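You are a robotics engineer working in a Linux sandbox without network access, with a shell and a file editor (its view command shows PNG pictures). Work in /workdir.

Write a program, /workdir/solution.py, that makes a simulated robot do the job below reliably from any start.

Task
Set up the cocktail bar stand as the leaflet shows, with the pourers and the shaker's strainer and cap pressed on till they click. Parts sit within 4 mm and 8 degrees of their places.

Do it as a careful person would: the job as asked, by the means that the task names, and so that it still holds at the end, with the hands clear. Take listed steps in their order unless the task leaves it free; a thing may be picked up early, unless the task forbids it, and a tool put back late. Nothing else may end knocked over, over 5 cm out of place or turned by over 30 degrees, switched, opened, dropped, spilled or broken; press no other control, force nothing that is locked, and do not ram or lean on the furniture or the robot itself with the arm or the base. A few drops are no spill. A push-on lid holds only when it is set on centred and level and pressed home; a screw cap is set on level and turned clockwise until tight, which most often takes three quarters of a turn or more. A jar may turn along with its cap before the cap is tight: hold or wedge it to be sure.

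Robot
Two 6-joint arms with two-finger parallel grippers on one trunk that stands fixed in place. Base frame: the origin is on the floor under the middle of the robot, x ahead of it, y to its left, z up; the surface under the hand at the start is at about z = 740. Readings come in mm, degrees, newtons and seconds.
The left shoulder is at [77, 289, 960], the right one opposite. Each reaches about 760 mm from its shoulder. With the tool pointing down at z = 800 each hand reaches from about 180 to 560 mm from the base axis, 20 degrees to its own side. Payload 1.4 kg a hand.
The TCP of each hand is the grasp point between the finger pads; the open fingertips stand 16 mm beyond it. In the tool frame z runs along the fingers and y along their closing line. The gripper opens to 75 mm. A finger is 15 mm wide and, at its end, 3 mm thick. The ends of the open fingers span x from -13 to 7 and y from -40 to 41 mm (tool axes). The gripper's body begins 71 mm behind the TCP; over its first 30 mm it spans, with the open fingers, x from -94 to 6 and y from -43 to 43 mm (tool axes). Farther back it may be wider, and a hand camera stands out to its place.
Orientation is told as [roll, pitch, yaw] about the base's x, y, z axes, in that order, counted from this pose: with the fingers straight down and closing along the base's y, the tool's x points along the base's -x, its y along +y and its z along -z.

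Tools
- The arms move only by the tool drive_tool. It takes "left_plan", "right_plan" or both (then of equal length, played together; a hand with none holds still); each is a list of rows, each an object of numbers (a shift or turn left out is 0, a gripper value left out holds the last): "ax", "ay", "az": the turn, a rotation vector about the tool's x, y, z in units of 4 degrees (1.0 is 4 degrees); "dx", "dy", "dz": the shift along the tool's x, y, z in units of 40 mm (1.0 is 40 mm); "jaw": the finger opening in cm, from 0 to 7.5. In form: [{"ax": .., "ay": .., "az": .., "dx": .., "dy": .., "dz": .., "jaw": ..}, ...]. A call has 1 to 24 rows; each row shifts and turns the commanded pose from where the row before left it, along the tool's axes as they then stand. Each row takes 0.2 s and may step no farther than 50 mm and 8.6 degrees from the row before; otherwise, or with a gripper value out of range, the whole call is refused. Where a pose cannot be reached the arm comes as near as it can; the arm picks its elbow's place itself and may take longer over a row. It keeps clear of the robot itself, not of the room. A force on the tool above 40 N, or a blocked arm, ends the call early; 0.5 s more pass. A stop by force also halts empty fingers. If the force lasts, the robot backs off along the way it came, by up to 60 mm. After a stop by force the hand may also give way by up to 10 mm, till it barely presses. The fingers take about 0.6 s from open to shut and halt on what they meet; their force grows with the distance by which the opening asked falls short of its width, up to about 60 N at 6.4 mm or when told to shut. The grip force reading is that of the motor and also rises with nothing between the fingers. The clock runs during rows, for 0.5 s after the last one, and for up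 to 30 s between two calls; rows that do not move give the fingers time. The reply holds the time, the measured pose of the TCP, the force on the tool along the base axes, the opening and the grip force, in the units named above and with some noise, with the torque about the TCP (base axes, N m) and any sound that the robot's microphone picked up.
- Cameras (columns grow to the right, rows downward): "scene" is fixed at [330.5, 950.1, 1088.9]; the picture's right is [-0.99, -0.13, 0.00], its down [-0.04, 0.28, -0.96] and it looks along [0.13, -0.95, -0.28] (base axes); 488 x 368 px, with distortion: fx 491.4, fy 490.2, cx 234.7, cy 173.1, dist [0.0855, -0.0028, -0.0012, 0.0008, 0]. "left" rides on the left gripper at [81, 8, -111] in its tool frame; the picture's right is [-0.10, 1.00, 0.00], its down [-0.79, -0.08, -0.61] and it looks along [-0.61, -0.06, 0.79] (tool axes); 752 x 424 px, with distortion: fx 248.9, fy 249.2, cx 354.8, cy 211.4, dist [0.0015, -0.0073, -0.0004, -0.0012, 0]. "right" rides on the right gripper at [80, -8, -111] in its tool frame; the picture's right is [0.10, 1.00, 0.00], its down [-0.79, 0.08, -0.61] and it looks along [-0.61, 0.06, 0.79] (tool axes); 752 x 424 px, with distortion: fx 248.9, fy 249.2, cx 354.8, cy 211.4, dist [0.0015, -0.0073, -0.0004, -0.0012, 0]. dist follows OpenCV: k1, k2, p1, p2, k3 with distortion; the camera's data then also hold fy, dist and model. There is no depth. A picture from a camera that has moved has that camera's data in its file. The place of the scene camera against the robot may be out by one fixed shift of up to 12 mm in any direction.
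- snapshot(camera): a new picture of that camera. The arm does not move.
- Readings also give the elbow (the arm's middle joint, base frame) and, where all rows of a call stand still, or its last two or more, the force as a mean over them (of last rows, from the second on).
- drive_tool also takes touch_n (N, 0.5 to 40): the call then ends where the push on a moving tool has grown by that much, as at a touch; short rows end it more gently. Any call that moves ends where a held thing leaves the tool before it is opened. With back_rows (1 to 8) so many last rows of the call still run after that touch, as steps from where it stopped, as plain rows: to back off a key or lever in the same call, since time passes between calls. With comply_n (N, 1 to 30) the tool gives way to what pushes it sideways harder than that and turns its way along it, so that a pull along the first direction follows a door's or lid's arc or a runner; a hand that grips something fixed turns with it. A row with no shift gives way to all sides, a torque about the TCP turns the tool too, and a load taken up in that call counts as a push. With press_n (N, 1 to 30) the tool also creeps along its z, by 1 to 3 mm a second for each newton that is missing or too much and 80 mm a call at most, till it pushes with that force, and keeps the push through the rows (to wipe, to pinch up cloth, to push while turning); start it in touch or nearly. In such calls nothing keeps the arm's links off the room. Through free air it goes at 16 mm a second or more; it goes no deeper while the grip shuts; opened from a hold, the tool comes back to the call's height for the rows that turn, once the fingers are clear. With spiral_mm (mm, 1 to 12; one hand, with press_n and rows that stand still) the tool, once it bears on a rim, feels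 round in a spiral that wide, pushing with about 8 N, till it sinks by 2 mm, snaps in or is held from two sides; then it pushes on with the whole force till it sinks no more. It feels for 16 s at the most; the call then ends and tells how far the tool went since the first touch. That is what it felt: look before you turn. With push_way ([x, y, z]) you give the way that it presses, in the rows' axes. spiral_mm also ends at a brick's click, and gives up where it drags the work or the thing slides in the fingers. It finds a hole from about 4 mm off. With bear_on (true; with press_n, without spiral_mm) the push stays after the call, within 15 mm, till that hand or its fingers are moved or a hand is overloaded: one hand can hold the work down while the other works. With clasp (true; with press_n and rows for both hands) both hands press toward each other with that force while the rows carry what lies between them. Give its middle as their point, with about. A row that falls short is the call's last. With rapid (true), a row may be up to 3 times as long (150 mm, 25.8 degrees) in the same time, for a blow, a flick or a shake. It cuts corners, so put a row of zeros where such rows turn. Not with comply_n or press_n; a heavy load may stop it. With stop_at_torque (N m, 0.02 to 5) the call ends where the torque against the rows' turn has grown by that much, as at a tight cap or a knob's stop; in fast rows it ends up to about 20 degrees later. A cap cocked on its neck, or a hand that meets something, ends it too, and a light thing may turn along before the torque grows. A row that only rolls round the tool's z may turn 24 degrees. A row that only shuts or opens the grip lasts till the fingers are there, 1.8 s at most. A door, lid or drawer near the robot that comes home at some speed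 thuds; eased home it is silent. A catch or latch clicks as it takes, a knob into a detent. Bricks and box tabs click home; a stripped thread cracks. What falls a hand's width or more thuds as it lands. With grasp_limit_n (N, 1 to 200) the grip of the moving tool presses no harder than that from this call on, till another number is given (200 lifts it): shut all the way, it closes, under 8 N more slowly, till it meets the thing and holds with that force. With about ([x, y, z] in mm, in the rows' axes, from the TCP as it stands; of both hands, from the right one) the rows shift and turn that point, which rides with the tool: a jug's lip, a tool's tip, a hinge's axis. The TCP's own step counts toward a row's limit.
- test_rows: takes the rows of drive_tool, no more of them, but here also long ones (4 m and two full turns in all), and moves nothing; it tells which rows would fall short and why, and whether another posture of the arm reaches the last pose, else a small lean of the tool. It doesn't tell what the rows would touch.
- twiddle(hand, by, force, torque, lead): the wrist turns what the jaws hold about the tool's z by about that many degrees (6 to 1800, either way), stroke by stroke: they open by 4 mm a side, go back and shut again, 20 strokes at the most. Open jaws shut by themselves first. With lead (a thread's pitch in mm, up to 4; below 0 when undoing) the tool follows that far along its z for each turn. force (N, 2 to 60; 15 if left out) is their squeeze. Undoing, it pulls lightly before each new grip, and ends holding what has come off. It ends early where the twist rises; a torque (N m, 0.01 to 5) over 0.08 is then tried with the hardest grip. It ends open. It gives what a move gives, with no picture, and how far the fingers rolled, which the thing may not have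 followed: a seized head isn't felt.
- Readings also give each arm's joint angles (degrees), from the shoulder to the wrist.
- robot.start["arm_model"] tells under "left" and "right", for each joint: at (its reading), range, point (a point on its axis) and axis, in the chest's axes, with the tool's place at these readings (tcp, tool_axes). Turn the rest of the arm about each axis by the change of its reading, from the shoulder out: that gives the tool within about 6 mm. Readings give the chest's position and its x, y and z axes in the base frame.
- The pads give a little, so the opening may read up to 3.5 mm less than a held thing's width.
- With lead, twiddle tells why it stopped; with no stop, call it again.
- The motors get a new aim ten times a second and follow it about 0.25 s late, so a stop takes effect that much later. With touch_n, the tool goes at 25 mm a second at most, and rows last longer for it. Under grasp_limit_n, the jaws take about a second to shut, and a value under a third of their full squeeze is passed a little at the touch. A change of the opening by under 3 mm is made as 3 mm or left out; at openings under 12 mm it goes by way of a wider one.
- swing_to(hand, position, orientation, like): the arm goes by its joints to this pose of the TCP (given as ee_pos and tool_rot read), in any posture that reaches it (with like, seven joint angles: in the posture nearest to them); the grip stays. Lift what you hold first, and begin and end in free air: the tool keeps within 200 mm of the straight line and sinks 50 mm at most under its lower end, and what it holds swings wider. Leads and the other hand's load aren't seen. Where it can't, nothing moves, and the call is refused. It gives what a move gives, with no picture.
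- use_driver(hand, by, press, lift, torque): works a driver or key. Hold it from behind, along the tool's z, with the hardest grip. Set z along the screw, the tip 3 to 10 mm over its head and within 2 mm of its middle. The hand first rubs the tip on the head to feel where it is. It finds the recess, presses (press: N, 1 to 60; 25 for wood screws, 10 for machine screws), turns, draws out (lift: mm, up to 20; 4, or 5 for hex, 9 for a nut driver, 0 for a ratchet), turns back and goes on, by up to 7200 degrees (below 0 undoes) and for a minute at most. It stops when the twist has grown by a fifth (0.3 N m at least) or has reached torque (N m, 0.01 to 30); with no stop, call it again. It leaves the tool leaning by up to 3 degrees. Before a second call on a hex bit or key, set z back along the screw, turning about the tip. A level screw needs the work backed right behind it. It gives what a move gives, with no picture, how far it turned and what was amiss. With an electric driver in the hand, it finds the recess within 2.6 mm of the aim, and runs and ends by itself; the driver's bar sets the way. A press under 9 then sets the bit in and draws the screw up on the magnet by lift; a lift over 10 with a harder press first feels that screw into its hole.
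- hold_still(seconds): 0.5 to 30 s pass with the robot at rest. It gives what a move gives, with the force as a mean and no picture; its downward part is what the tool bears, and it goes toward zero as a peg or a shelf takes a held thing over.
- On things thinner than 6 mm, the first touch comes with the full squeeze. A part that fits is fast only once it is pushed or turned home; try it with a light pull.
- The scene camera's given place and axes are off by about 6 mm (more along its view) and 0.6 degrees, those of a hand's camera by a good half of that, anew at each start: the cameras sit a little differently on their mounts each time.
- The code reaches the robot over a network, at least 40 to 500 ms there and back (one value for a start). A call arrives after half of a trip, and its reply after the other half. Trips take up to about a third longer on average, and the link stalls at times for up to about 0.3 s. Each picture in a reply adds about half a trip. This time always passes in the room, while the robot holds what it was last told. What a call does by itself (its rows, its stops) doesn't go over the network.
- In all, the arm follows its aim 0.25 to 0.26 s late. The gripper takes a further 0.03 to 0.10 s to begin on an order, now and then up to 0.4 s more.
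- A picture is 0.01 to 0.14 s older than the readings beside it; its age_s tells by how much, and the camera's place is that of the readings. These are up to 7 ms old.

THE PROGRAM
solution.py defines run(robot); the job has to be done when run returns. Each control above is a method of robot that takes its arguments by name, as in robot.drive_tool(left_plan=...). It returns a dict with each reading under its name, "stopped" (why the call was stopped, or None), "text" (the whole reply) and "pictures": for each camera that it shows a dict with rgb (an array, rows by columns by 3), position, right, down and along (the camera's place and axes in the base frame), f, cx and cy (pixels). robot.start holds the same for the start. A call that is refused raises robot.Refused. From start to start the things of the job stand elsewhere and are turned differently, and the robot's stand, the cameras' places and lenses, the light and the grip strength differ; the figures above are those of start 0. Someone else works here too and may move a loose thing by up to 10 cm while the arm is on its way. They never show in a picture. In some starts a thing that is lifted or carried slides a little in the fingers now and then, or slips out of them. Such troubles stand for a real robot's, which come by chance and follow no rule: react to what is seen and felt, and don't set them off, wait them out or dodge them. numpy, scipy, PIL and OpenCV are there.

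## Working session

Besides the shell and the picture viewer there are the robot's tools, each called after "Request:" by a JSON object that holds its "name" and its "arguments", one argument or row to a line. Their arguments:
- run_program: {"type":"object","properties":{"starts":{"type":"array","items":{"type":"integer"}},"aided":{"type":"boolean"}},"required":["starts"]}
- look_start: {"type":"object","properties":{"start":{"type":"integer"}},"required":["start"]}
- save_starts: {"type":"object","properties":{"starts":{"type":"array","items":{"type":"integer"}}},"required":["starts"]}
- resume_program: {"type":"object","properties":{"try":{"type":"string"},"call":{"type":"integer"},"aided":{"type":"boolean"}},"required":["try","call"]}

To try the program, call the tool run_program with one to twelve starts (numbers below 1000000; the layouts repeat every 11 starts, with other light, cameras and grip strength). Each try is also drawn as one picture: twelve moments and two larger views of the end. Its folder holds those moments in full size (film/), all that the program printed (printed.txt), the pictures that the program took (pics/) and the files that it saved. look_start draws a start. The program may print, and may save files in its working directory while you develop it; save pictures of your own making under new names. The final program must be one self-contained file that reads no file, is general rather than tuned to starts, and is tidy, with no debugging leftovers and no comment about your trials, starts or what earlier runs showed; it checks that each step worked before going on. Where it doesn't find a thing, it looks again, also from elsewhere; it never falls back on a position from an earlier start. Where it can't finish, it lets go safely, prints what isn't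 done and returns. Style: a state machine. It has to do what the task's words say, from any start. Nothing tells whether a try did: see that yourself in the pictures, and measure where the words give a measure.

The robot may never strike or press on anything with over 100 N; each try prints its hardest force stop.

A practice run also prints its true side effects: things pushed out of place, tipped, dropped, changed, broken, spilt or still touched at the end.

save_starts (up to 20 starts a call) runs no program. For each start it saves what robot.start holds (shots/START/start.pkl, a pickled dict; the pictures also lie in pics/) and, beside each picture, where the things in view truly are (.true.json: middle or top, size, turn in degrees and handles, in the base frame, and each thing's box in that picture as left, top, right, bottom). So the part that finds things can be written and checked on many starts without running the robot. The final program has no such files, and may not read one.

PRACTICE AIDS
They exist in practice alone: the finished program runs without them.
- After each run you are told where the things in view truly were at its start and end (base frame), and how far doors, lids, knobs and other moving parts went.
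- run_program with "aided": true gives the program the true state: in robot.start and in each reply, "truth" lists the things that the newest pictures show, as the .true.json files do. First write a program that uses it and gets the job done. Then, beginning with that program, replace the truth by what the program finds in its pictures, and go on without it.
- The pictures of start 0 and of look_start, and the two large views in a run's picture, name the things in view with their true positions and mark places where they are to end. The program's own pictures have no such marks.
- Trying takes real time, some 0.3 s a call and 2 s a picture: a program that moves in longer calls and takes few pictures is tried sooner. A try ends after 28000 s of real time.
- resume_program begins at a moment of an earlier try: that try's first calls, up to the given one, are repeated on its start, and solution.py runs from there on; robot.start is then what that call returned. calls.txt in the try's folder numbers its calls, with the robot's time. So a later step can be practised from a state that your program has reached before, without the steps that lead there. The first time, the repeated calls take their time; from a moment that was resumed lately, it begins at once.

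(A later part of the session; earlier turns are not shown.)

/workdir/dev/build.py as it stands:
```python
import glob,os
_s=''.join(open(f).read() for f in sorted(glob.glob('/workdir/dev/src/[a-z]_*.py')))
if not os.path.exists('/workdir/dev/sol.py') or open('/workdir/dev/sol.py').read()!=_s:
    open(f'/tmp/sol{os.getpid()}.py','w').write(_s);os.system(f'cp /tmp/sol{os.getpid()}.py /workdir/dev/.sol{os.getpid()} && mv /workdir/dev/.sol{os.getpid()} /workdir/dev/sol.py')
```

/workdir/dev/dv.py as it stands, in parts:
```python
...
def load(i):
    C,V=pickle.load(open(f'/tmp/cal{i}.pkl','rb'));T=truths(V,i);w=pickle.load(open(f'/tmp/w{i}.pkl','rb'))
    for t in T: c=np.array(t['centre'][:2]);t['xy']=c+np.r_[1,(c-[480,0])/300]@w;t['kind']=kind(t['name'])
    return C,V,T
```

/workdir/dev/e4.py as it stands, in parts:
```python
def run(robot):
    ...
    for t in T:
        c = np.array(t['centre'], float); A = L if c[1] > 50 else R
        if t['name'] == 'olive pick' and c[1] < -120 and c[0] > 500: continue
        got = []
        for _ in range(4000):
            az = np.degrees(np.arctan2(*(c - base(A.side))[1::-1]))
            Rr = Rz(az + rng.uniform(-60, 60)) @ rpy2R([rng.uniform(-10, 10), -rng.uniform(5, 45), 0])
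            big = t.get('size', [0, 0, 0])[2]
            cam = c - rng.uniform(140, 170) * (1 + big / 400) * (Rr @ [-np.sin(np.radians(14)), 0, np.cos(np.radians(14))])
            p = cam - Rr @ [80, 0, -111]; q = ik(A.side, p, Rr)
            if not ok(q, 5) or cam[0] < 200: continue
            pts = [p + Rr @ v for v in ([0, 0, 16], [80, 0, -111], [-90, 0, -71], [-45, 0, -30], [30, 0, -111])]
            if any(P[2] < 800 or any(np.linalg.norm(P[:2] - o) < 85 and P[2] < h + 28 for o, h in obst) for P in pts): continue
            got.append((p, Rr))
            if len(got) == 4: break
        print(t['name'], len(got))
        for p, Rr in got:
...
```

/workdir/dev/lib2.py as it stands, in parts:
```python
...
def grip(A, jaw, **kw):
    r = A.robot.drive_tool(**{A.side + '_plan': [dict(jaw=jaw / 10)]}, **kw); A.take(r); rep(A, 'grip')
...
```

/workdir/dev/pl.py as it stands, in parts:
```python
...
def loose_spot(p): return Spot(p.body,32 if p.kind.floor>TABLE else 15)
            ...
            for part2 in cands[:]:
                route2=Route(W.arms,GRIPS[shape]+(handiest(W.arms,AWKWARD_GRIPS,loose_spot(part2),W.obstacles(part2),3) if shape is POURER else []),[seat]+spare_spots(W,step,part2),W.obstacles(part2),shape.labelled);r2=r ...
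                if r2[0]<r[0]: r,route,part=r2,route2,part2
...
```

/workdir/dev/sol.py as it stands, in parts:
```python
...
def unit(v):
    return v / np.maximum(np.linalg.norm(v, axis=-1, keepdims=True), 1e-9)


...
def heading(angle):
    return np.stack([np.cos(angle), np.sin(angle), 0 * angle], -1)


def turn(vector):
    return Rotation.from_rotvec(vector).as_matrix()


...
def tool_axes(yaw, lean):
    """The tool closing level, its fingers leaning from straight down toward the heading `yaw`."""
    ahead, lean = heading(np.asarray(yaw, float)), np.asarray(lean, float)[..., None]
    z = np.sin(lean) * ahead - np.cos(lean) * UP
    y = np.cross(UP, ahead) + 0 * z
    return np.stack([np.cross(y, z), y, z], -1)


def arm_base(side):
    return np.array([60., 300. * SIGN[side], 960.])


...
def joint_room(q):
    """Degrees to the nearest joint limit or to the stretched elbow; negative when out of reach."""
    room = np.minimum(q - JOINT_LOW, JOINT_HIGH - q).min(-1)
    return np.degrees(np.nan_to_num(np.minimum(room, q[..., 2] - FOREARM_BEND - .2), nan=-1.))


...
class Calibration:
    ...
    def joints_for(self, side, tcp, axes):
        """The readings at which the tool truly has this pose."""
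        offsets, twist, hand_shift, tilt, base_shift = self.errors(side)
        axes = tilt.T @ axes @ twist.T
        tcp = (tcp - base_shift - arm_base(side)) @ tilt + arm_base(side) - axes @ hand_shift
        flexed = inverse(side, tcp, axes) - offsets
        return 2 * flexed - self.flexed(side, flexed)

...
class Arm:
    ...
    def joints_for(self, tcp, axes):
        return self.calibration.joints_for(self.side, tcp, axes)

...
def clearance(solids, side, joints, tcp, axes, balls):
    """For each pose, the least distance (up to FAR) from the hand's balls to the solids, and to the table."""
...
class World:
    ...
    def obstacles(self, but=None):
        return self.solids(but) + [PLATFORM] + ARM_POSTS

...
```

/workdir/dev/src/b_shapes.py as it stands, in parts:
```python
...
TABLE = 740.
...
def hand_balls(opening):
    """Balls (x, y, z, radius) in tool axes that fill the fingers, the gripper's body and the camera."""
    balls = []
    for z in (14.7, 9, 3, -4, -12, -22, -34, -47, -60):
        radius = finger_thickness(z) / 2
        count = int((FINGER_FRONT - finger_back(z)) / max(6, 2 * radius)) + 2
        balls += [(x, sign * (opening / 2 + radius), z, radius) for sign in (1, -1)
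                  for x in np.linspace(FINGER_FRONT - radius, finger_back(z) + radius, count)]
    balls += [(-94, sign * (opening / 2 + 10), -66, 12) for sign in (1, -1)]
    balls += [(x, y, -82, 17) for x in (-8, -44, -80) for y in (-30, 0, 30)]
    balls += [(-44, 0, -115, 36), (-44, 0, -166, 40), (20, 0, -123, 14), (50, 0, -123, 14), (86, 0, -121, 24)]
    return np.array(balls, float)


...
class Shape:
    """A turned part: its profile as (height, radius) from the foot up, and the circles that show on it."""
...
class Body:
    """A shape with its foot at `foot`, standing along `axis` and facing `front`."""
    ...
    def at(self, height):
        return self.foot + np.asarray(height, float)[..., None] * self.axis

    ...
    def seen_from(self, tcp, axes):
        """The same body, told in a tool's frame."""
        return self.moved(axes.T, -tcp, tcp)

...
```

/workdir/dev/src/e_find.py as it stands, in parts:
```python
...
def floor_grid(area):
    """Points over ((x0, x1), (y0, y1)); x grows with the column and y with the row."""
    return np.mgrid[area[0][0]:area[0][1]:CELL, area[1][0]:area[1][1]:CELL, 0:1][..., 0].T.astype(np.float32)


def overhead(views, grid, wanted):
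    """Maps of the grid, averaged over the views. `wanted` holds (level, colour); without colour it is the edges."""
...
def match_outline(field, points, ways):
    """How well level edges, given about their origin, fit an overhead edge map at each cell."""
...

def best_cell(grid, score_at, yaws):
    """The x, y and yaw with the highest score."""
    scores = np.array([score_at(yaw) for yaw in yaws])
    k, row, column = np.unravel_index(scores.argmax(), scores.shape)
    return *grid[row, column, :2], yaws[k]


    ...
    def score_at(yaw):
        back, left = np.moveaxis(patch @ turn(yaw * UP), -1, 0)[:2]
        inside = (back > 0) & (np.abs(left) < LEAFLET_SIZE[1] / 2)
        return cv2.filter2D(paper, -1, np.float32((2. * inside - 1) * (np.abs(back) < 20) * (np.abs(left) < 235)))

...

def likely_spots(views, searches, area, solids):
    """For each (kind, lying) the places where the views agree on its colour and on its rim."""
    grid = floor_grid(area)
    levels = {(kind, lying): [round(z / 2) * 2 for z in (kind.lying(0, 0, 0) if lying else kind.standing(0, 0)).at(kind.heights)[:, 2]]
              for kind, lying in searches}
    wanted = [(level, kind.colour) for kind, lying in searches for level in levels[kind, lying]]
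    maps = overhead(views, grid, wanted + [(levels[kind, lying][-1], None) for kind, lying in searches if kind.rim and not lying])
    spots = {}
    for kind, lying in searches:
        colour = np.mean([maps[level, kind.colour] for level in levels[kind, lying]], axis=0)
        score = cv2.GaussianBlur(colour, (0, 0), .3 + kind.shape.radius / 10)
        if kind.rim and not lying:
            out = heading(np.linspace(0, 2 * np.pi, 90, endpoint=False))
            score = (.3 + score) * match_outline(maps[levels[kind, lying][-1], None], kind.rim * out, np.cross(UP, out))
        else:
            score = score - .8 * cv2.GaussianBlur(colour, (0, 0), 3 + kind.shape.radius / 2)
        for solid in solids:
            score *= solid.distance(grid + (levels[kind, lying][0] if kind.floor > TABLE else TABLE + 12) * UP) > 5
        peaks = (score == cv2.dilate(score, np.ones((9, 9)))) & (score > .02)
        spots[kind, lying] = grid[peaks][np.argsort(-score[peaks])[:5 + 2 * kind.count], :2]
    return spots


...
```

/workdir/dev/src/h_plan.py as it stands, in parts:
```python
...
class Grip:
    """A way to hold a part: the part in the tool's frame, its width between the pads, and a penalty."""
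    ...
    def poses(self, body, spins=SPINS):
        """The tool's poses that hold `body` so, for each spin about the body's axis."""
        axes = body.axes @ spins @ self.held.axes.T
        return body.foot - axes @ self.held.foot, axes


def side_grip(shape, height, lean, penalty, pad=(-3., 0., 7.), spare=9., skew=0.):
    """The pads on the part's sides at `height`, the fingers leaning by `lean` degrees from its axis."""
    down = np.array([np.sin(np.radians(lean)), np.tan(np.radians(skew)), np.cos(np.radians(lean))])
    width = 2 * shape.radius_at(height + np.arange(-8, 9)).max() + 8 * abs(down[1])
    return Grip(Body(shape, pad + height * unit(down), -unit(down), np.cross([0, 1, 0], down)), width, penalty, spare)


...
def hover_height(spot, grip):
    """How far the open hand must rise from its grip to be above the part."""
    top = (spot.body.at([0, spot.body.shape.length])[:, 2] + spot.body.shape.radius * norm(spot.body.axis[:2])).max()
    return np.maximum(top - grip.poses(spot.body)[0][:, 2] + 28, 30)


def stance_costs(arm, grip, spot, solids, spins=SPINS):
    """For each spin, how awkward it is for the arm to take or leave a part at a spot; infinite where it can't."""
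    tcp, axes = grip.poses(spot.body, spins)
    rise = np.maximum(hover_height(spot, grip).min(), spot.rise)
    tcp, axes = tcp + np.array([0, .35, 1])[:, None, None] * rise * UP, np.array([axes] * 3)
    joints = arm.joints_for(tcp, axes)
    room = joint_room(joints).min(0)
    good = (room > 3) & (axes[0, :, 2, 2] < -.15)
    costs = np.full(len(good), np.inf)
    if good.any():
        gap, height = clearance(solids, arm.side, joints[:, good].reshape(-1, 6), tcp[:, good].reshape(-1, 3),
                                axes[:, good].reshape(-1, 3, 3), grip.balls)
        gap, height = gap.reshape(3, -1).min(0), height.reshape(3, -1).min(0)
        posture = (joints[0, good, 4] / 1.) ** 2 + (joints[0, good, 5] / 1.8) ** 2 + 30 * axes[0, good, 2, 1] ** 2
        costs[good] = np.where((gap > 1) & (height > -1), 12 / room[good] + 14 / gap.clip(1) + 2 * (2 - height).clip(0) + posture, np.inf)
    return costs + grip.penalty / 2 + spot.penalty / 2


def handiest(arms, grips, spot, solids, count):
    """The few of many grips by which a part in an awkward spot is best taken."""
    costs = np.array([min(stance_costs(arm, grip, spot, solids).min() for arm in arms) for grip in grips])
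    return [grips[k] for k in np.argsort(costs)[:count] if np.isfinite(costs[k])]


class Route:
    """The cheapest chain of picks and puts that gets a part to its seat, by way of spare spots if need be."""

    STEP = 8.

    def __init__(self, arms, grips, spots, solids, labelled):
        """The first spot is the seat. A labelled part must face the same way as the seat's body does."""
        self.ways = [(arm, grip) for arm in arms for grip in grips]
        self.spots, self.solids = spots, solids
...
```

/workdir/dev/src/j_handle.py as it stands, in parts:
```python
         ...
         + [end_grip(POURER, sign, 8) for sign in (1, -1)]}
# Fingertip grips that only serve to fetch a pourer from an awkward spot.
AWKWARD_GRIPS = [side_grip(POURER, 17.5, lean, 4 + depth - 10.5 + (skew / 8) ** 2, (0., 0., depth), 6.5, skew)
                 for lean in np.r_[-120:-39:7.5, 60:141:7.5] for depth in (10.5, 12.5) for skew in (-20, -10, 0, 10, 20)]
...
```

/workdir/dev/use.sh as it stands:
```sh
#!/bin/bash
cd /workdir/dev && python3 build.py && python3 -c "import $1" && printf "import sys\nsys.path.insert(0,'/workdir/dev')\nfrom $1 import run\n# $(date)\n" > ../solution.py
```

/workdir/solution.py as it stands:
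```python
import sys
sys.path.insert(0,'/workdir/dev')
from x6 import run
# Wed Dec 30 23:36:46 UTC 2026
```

View /workdir/v/a.jpg

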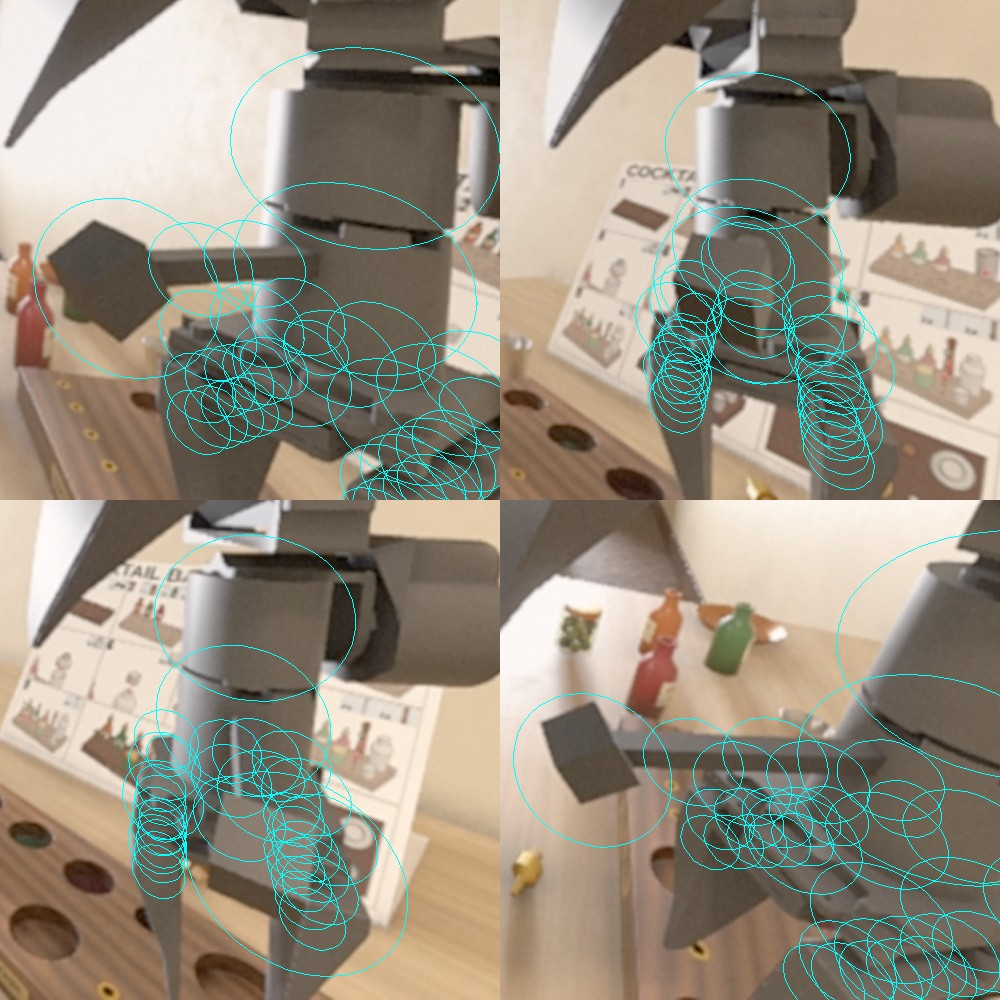

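```bash
cd /workdir/dev; python3 - <<'E'
p='src/b_shapes.py';s=open(p).read()
s=s.replace("    balls += [(-44, 0, -115, 36), (-44, 0, -166, 40), (20, 0, -123, 14), (50, 0, -123, 14), (86, 0, -121, 24)]\n",
"    balls += [(-44, 0, z, 32) for z in (-115, -145, -175)] + [(x, 0, -121, 10) for x in range(0, 71, 14)]\n    balls += [(88, y, -120.5, 14) for y in (-7, 7)]\n")
open(p,'w').write(s)
p='src/h_plan.py';s=open(p).read()
a=s.index('def stance_costs');b=s.index('class Route')
s=s[:a]+'''def awkwardness(arm, tcp, axes, rise, balls, solids):
    """For each tool pose, how awkward it is to come down to it from `rise` higher; infinite where the arm can't."""
    tcp, axes = tcp + np.array([0, .35, 1])[:, None, None] * rise * UP, np.array([axes] * 3)
    joints = arm.joints_for(tcp, axes)
    room = joint_room(joints).min(0)
    good = (room > 2) & (axes[0, :, 2, 2] < -.15)
    costs = np.full(len(good), np.inf)
    if good.any():
        gap, height = clearance(solids, arm.side, joints[:, good].reshape(-1, 6), tcp[:, good].reshape(-1, 3),
                                axes[:, good].reshape(-1, 3, 3), balls)
        gap, height = gap.reshape(3, -1).min(0), height.reshape(3, -1).min(0)
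        posture = (joints[0, good, 4] / 1.) ** 2 + (joints[0, good, 5] / 1.8) ** 2 + 30 * axes[0, good, 2, 1] ** 2
        tightness = 14 / gap.clip(2) + 4 * (2 - gap).clip(0) + 2 * (2 - height).clip(0) + 6 * (-height).clip(0)
        costs[good] = np.where((gap > -4) & (height > -2.5), 12 / room[good] + tightness + posture, np.inf)
    return costs


def stance_costs(arm, grip, spot, solids):
    """For each spin, the cost of taking or leaving a part at a spot."""
    rise = max(hover_height(spot, grip).min(), spot.rise)
    return awkwardness(arm, *grip.poses(spot.body), rise, grip.balls, solids) + grip.penalty / 2 + spot.penalty / 2


def fingertip_grips(arm, body, solids):
    """A grip at any slant on the collar of a lying pourer, for fetching it out of a tight corner."""
    collar, balls = body.at(17.5), hand_balls(37)

    def costs(axes, depth):
        skew = np.degrees(np.arcsin(np.abs(axes[..., 1] @ body.axis).clip(0, 1)))
        penalty = 3 + (skew / 14) ** 2 + (depth - 10.5) ** 2 / 2 + 1000 * (skew > 50)
        return awkwardness(arm, collar - depth[:, None] * axes[..., 2], axes, 40, balls, solids) + penalty, penalty, skew

    axes = turn(RNG.normal(0, .3, (6000, 1)) * heading(RNG.uniform(0, 7, 6000))) @ tool_axes(
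        np.arctan2(*(collar - arm_base(arm.side))[1::-1]) + RNG.uniform(-2.2, 2.2, 6000), RNG.uniform(-.3, .9, 6000))
    depth = RNG.uniform(10.5, 13, 6000)
    for spread in (.08, .04, .02):
        best = np.argsort(costs(axes, depth)[0])[:8]
        axes = np.vstack([axes[best], turn(RNG.normal(0, spread, (400, 3))) @ np.repeat(axes[best], 50, axis=0)])
        depth = np.r_[depth[best], np.repeat(depth[best], 50) + RNG.normal(0, .4, 400)].clip(10, 13)
    cost, penalty, skew = costs(axes, depth)
    return [Grip(body.seen_from(collar - depth[k] * axes[k, :, 2], axes[k]), 20 + .15 * skew[k], 2 * penalty[k], 8.5 - .075 * skew[k])
            for k in np.argsort(cost)[:1] if cost[k] < 1000]


'''+s[b:]
s=s.replace("def side_grip(shape, height, lean, penalty, pad=(-3., 0., 7.), spare=9., skew=0.):","def side_grip(shape, height, lean, penalty, pad=(-3., 0., 7.), spare=9.):")
s=s.replace("np.tan(np.radians(skew)), np.cos","0, np.cos").replace(" + 8 * abs(down[1])","").replace("pad + height * unit(down), -unit(down)","pad + height * down, -down")
open(p,'w').write(s)
p='src/j_handle.py';s=open(p).read()
a=s.index('# Fingertip grips that');b=s.index('PADS =');s=s[:a]+s[b:]
open(p,'w').write(s)
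p='src/e_find.py';s=open(p).read()
s=s.replace('''def likely_spots(''','''def find_bystanders(views, stand):
    """The low round things near the table's two ends, each as a drum that covers it."""
    drums = []
    for side in (-1, 1):
        grid = floor_grid(((300, 800), sorted(stand.origin[1] + side * np.array([380, 680]))))
        edges = overhead(views, grid, [(TABLE + 18, None)])[TABLE + 18, None]
        out = heading(np.linspace(0, 2 * np.pi, 160, endpoint=False))
        x, y, radius = best_cell(grid, lambda radius: match_outline(edges, radius * out, np.cross(UP, out)), np.arange(44, 66, 2))
        drums.append(Body(Shape([(0, radius + 3), (30, radius + 3)]), [x, y, TABLE]))
    return drums


def likely_spots(''')
s=s.replace('''def best_cell(grid, score_at, yaws):
    """The x, y and yaw with the highest score."""
    scores = np.array([score_at(yaw) for yaw in yaws])''','''def best_cell(grid, score_at, settings):
    """The x, y and setting with the highest score."""
    scores = np.array([score_at(setting) for setting in settings])''').replace("*grid[row, column, :2], yaws[k]","*grid[row, column, :2], settings[k]")
open(p,'w').write(s)
s=open('pl.py').read()
s=s.replace("handiest(W.arms,AWKWARD_GRIPS,loose_spot(part2),W.obstacles(part2),3)","sum((fingertip_grips(a,part2.body,W.obstacles(part2)) for a in W.arms),[])")
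open('pl.py','w').write(s)
E
cat > t.py <<'E'
from sw import *
for i in range(11):
    C,V,T=load(i);print(i,[((d.foot-C.stand.origin)[:2].round().tolist(),int(d.shape.radius)) for d in find_bystanders(V,C.stand)])
E
python3 t.py; (python3 pl.py 0 1 2 3 4 5 > /tmp/a.txt &  python3 pl.py 6 7 8 9 10 > /tmp/b.txt; wait); cat /tmp/a.txt /tmp/b.txt
```

```text
0 [([89.0, -533.0], 53), ([101.0, 518.0], 59)]
1 [([87.0, -533.0], 51), ([105.0, 515.0], 61)]
2 [([91.0, -533.0], 51), ([100.0, 518.0], 61)]
3 [([91.0, -530.0], 51), ([103.0, 518.0], 61)]
4 [([90.0, -530.0], 51), ([102.0, 518.0], 59)]
5 [([85.0, -533.0], 53), ([103.0, 515.0], 61)]
6 [([98.0, -530.0], 51), ([98.0, 518.0], 59)]
7 [([92.0, -530.0], 51), ([98.0, 518.0], 59)]
8 [([91.0, -533.0], 53), ([103.0, 518.0], 59)]
9 [([93.0, -530.0], 51), ([99.0, 518.0], 61)]
10 [([93.0, -530.0], 51), ([102.0, 518.0], 61)]
0 (18s) green pourer:17 r120(sk-0,tilt0.04,gap15,h1.0) r70 | red pourer:18 r105(sk-0,tilt-0.13,gap15,h0.1) r70
1 (4s) orange pourer:8 r78 | green pourer:9 r-75 | red pourer:9 r-75
2 (10s) green:14 l10 l30 | red pourer:28 r118(sk-16,tilt0.07,gap3,h1.9) r70
3 (10s) green:7 l-10 | orange pourer:8 r62 | green pourer:10 r-75 | red pourer:21 r107(sk-8,tilt0.03,gap9,h2.6) r70
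4 (10s) green pourer:10 l-60 | red pourer:17 l-90(sk-0,tilt0.16,gap24,h0.9) r70 | tin:6 r-10
5 (24s) orange pourer:13 r-75 l62 | green pourer:19 r-60(sk-0,tilt-0.06,gap11,h0.6) l62 | red pourer:22 rend(sk57,tilt0.00,gap7,h3.1) r70 | pick 2:14 r47(sk-0,tilt0.00,gap18,h71.8) l20
6 (16s) orange pourer:20 r-52(sk2,tilt0.03,gap15,h2.1) l70 | green pourer:28 r124(sk7,tilt0.04,gap7,h2.0) r70 | red pourer:8 r-60
7 (9s) red:10 l-10 | green pourer:14 r62 | red pourer:60 rend(sk42,tilt0.35,gap6,h-0.0) r70
8 (16s) red:14 l40 l20 | orange pourer:7 l-75 | green pourer:21 r143(sk-3,tilt-0.01,gap7,h2.4) r70 | red pourer:16 r-59(sk-11,tilt0.01,gap9,h2.5)
9 (9s) red pourer:33 l-48(sk31,tilt-0.02,gap4,h2.1) r70 | pick 1:9 r47
10 (23s) orange pourer:19 l78(sk-0,tilt-0.23,gap3,h-0.7) | green pourer:36 r130(sk-5,tilt0.07,gap-0,h1.8) r70 | red pourer:35 r-51(sk3,tilt0.11,gap5,h1.3) l70 | pick 1:13 r47 l20 | pick 2:14 r47 l20
```

```bash
cd /workdir/dev; ./use.sh x5
```

```text
(no output)
```

Request:
{"name": "resume_program", "arguments": {
  "try": "012_start4",
  "call": 65,
  "aided": true
}}

```text
start 4: the program crashed; ended at 124 s after 18 calls; force stops 0; side effects: shaker tin is still touched; shaker tin does not stay where it was left; picture: runs/023_start4/film.png
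truly, at the start (base frame, mm): orange bitters bottle middle [427.0, 520.0, 787.0], turned -104.0 degrees; green bitters bottle middle [507.0, 527.0, 787.0], turned 113.0 degrees; red bitters bottle middle [405.0, 371.0, 787.0], turned 85.0 degrees; olive pick middle [462.0, -247.0, 789.0], turned -93.0 degrees; olive pick middle [460.0, -291.0, 789.0], turned -93.0 degrees; olive pick middle [523.0, -98.0, 789.0], turned -93.0 degrees; olive pick middle [519.0, -143.0, 789.0], turned -93.0 degrees; steel stirrer middle [519.0, -205.0, 819.0], turned -93.0 degrees; wooden muddler middle [514.0, -272.0, 815.0], turned -93.0 degrees; olive jar middle [325.0, 481.0, 774.0], turned -80.0 degrees; steel jigger middle [536.0, 354.0, 765.0], turned 171.0 degrees; shaker tin middle [204.0, -236.0, 790.0], turned 161.0 degrees; brass pourer middle [606.0, 120.0, 750.0], turned 52.0 degrees; brass pourer middle [308.0, 95.0, 750.0], turned -106.0 degrees; brass pourer middle [385.0, -39.0, 750.0], turned 66.0 degrees; shaker strainer middle [600.0, -115.0, 762.0], turned -104.0 degrees
truly, at the end (base frame, mm): orange bitters bottle middle [427.0, 520.0, 787.0], turned -104.0 degrees; green bitters bottle middle [507.0, 527.0, 787.0], turned 113.0 degrees; red bitters bottle middle [405.0, 371.0, 787.0], turned 85.0 degrees; olive pick middle [462.0, -247.0, 789.0], turned -93.0 degrees; olive pick middle [460.0, -291.0, 789.0], turned -93.0 degrees; olive pick middle [523.0, -98.0, 789.0], turned -93.0 degrees; olive pick middle [519.0, -143.0, 789.0], turned -93.0 degrees; steel stirrer middle [519.0, -205.0, 819.0], turned -93.0 degrees; wooden muddler middle [514.0, -272.0, 815.0], turned -93.0 degrees; olive jar middle [325.0, 481.0, 774.0], turned -80.0 degrees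; steel jigger middle [536.0, 354.0, 765.0], turned 171.0 degrees; shaker tin middle [486.0, 30.0, 831.0], turned 81.0 degrees; brass pourer middle [606.0, 120.0, 750.0], turned 52.0 degrees; brass pourer middle [308.0, 95.0, 750.0], turned -106.0 degrees; brass pourer middle [385.0, -39.0, 750.0], turned 66.0 degrees; shaker strainer middle [600.0, -115.0, 762.0], turned -104.0 degrees
tin cost 5.8 right lean -10.0 cpu 0.12
 travel err [-1.7  0.2 -0.6] [ 0.1  0.1 -0.4]
 refit [-1.7  0.8 -0.4] [0.  0.1 0.1] 0.29 [([204.0, -236.0, 790.0], 'tilt', 0, 'yaw', 161.0, [740.0, 840.0])]
 slide err [-1.6 -1.3 -1.5] [-0.   0.6  0.1]
 down err [-3.8 -1.3 -1.4] [-0.3  0.8 -0.7]
 settle 3 [0.6 0.2 0.1] [ 0.1 -0.6 -0.4]
 closed 54.2 56.0 moved [-0.5  0.1  0.1] [-0.   0.1 -0.1]
 lift err [ 2.8  0.8 -1.2] [ 0.3 -1.2  0.1] 54.2
 held [-19.2  -0.2  89.9] [-2.4 -0.1 -0.2] [-0.2 -1.8 -0. ] 0.35 [([207.0, -235.0, 824.0], 'tilt', 1, 'yaw', 161.0, [773.0, 875.0])]
 put cost 2.9
  held2 [-18.1   0.   90. ] [1.  0.2 0.1] [0.1 0.4 0. ] 0.36
  over: held [1.4 0.  1.8] 0.43 stand [-0.9  2.1  0.9] 0.48 foot [2.5 1.8 8. ]
CHECKPOINT over_tin call 83 clock 124.2
Traceback (most recent call last):
  File "/workdir/dev/x5.py", line 31, in run
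    e,f,F=attempt(R,arm,held,axes,seen,*((8,3,8,4) if r>5 else (0,0,0,2)),r=r);print('  try',e,'end',f,F)
          ~~~~~~~^^^^^^^^^^^^^^^^^^^^^^^^^^^^^^^^^^^^^^^^^^^^^^^^^^^^^^^^^^^^^
  File "/workdir/dev/x4.py", line 11, in attempt
    arm.slide(p,A,4,pivot=held.foot);arm.settle(p,A,held.foot,(1.,1.,2,.03,.03,.05),3);e=foot(arm,held)-mouth+back*u
    ~~~~~~~~~^^^^^^^^^^^^^^^^^^^^^^^
  File "/workdir/dev/sol.py", line 1054, in slide
    self.trace(self.line(tcp, axes, step, pivot), jaw, free)
    ~~~~~~~~~~^^^^^^^^^^^^^^^^^^^^^^^^^^^^^^^^^^^^^^^^^^^^^^
  File "/workdir/dev/sol.py", line 1036, in trace
    raise Trouble(f'a move is out of the {self.side} arm\'s reach')
sol.Trouble: a move is out of the right arm's reach
```

```bash
cd /workdir; cat runs/023_start4/printed.txt | cut -c1-200 | grep -v "err \[" | head -90
```

```text
tin cost 5.8 right lean -10.0 cpu 0.12
 refit [-1.7  0.8 -0.4] [0.  0.1 0.1] 0.29 [([204.0, -236.0, 790.0], 'tilt', 0, 'yaw', 161.0, [740.0, 840.0])]
 settle 3 [0.6 0.2 0.1] [ 0.1 -0.6 -0.4]
 closed 54.2 56.0 moved [-0.5  0.1  0.1] [-0.   0.1 -0.1]
 held [-19.2  -0.2  89.9] [-2.4 -0.1 -0.2] [-0.2 -1.8 -0. ] 0.35 [([207.0, -235.0, 824.0], 'tilt', 1, 'yaw', 161.0, [773.0, 875.0])]
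 put cost 2.9
  held2 [-18.1   0.   90. ] [1.  0.2 0.1] [0.1 0.4 0. ] 0.36
  over: held [1.4 0.  1.8] 0.43 stand [-0.9  2.1  0.9] 0.48 foot [2.5 1.8 8. ]
CHECKPOINT over_tin call 83 clock 124.2
Traceback (most recent call last):
  File "/workdir/dev/x5.py", line 31, in run
    e,f,F=attempt(R,arm,held,axes,seen,*((8,3,8,4) if r>5 else (0,0,0,2)),r=r);print('  try',e,'end',f,F)
          ~~~~~~~^^^^^^^^^^^^^^^^^^^^^^^^^^^^^^^^^^^^^^^^^^^^^^^^^^^^^^^^^^^^^
  File "/workdir/dev/x4.py", line 11, in attempt
    arm.slide(p,A,4,pivot=held.foot);arm.settle(p,A,held.foot,(1.,1.,2,.03,.03,.05),3);e=foot(arm,held)-mouth+back*u
    ~~~~~~~~~^^^^^^^^^^^^^^^^^^^^^^^
  File "/workdir/dev/sol.py", line 1054, in slide
    self.trace(self.line(tcp, axes, step, pivot), jaw, free)
    ~~~~~~~~~~^^^^^^^^^^^^^^^^^^^^^^^^^^^^^^^^^^^^^^^^^^^^^^
  File "/workdir/dev/sol.py", line 1036, in trace
    raise Trouble(f'a move is out of the {self.side} arm\'s reach')
sol.Trouble: a move is out of the right arm's reach
```

```bash
cd /workdir/dev; python3 ov.py 023_start4 'pre_,held_,air_,over_' 6 r
```

```text
(no output)
```

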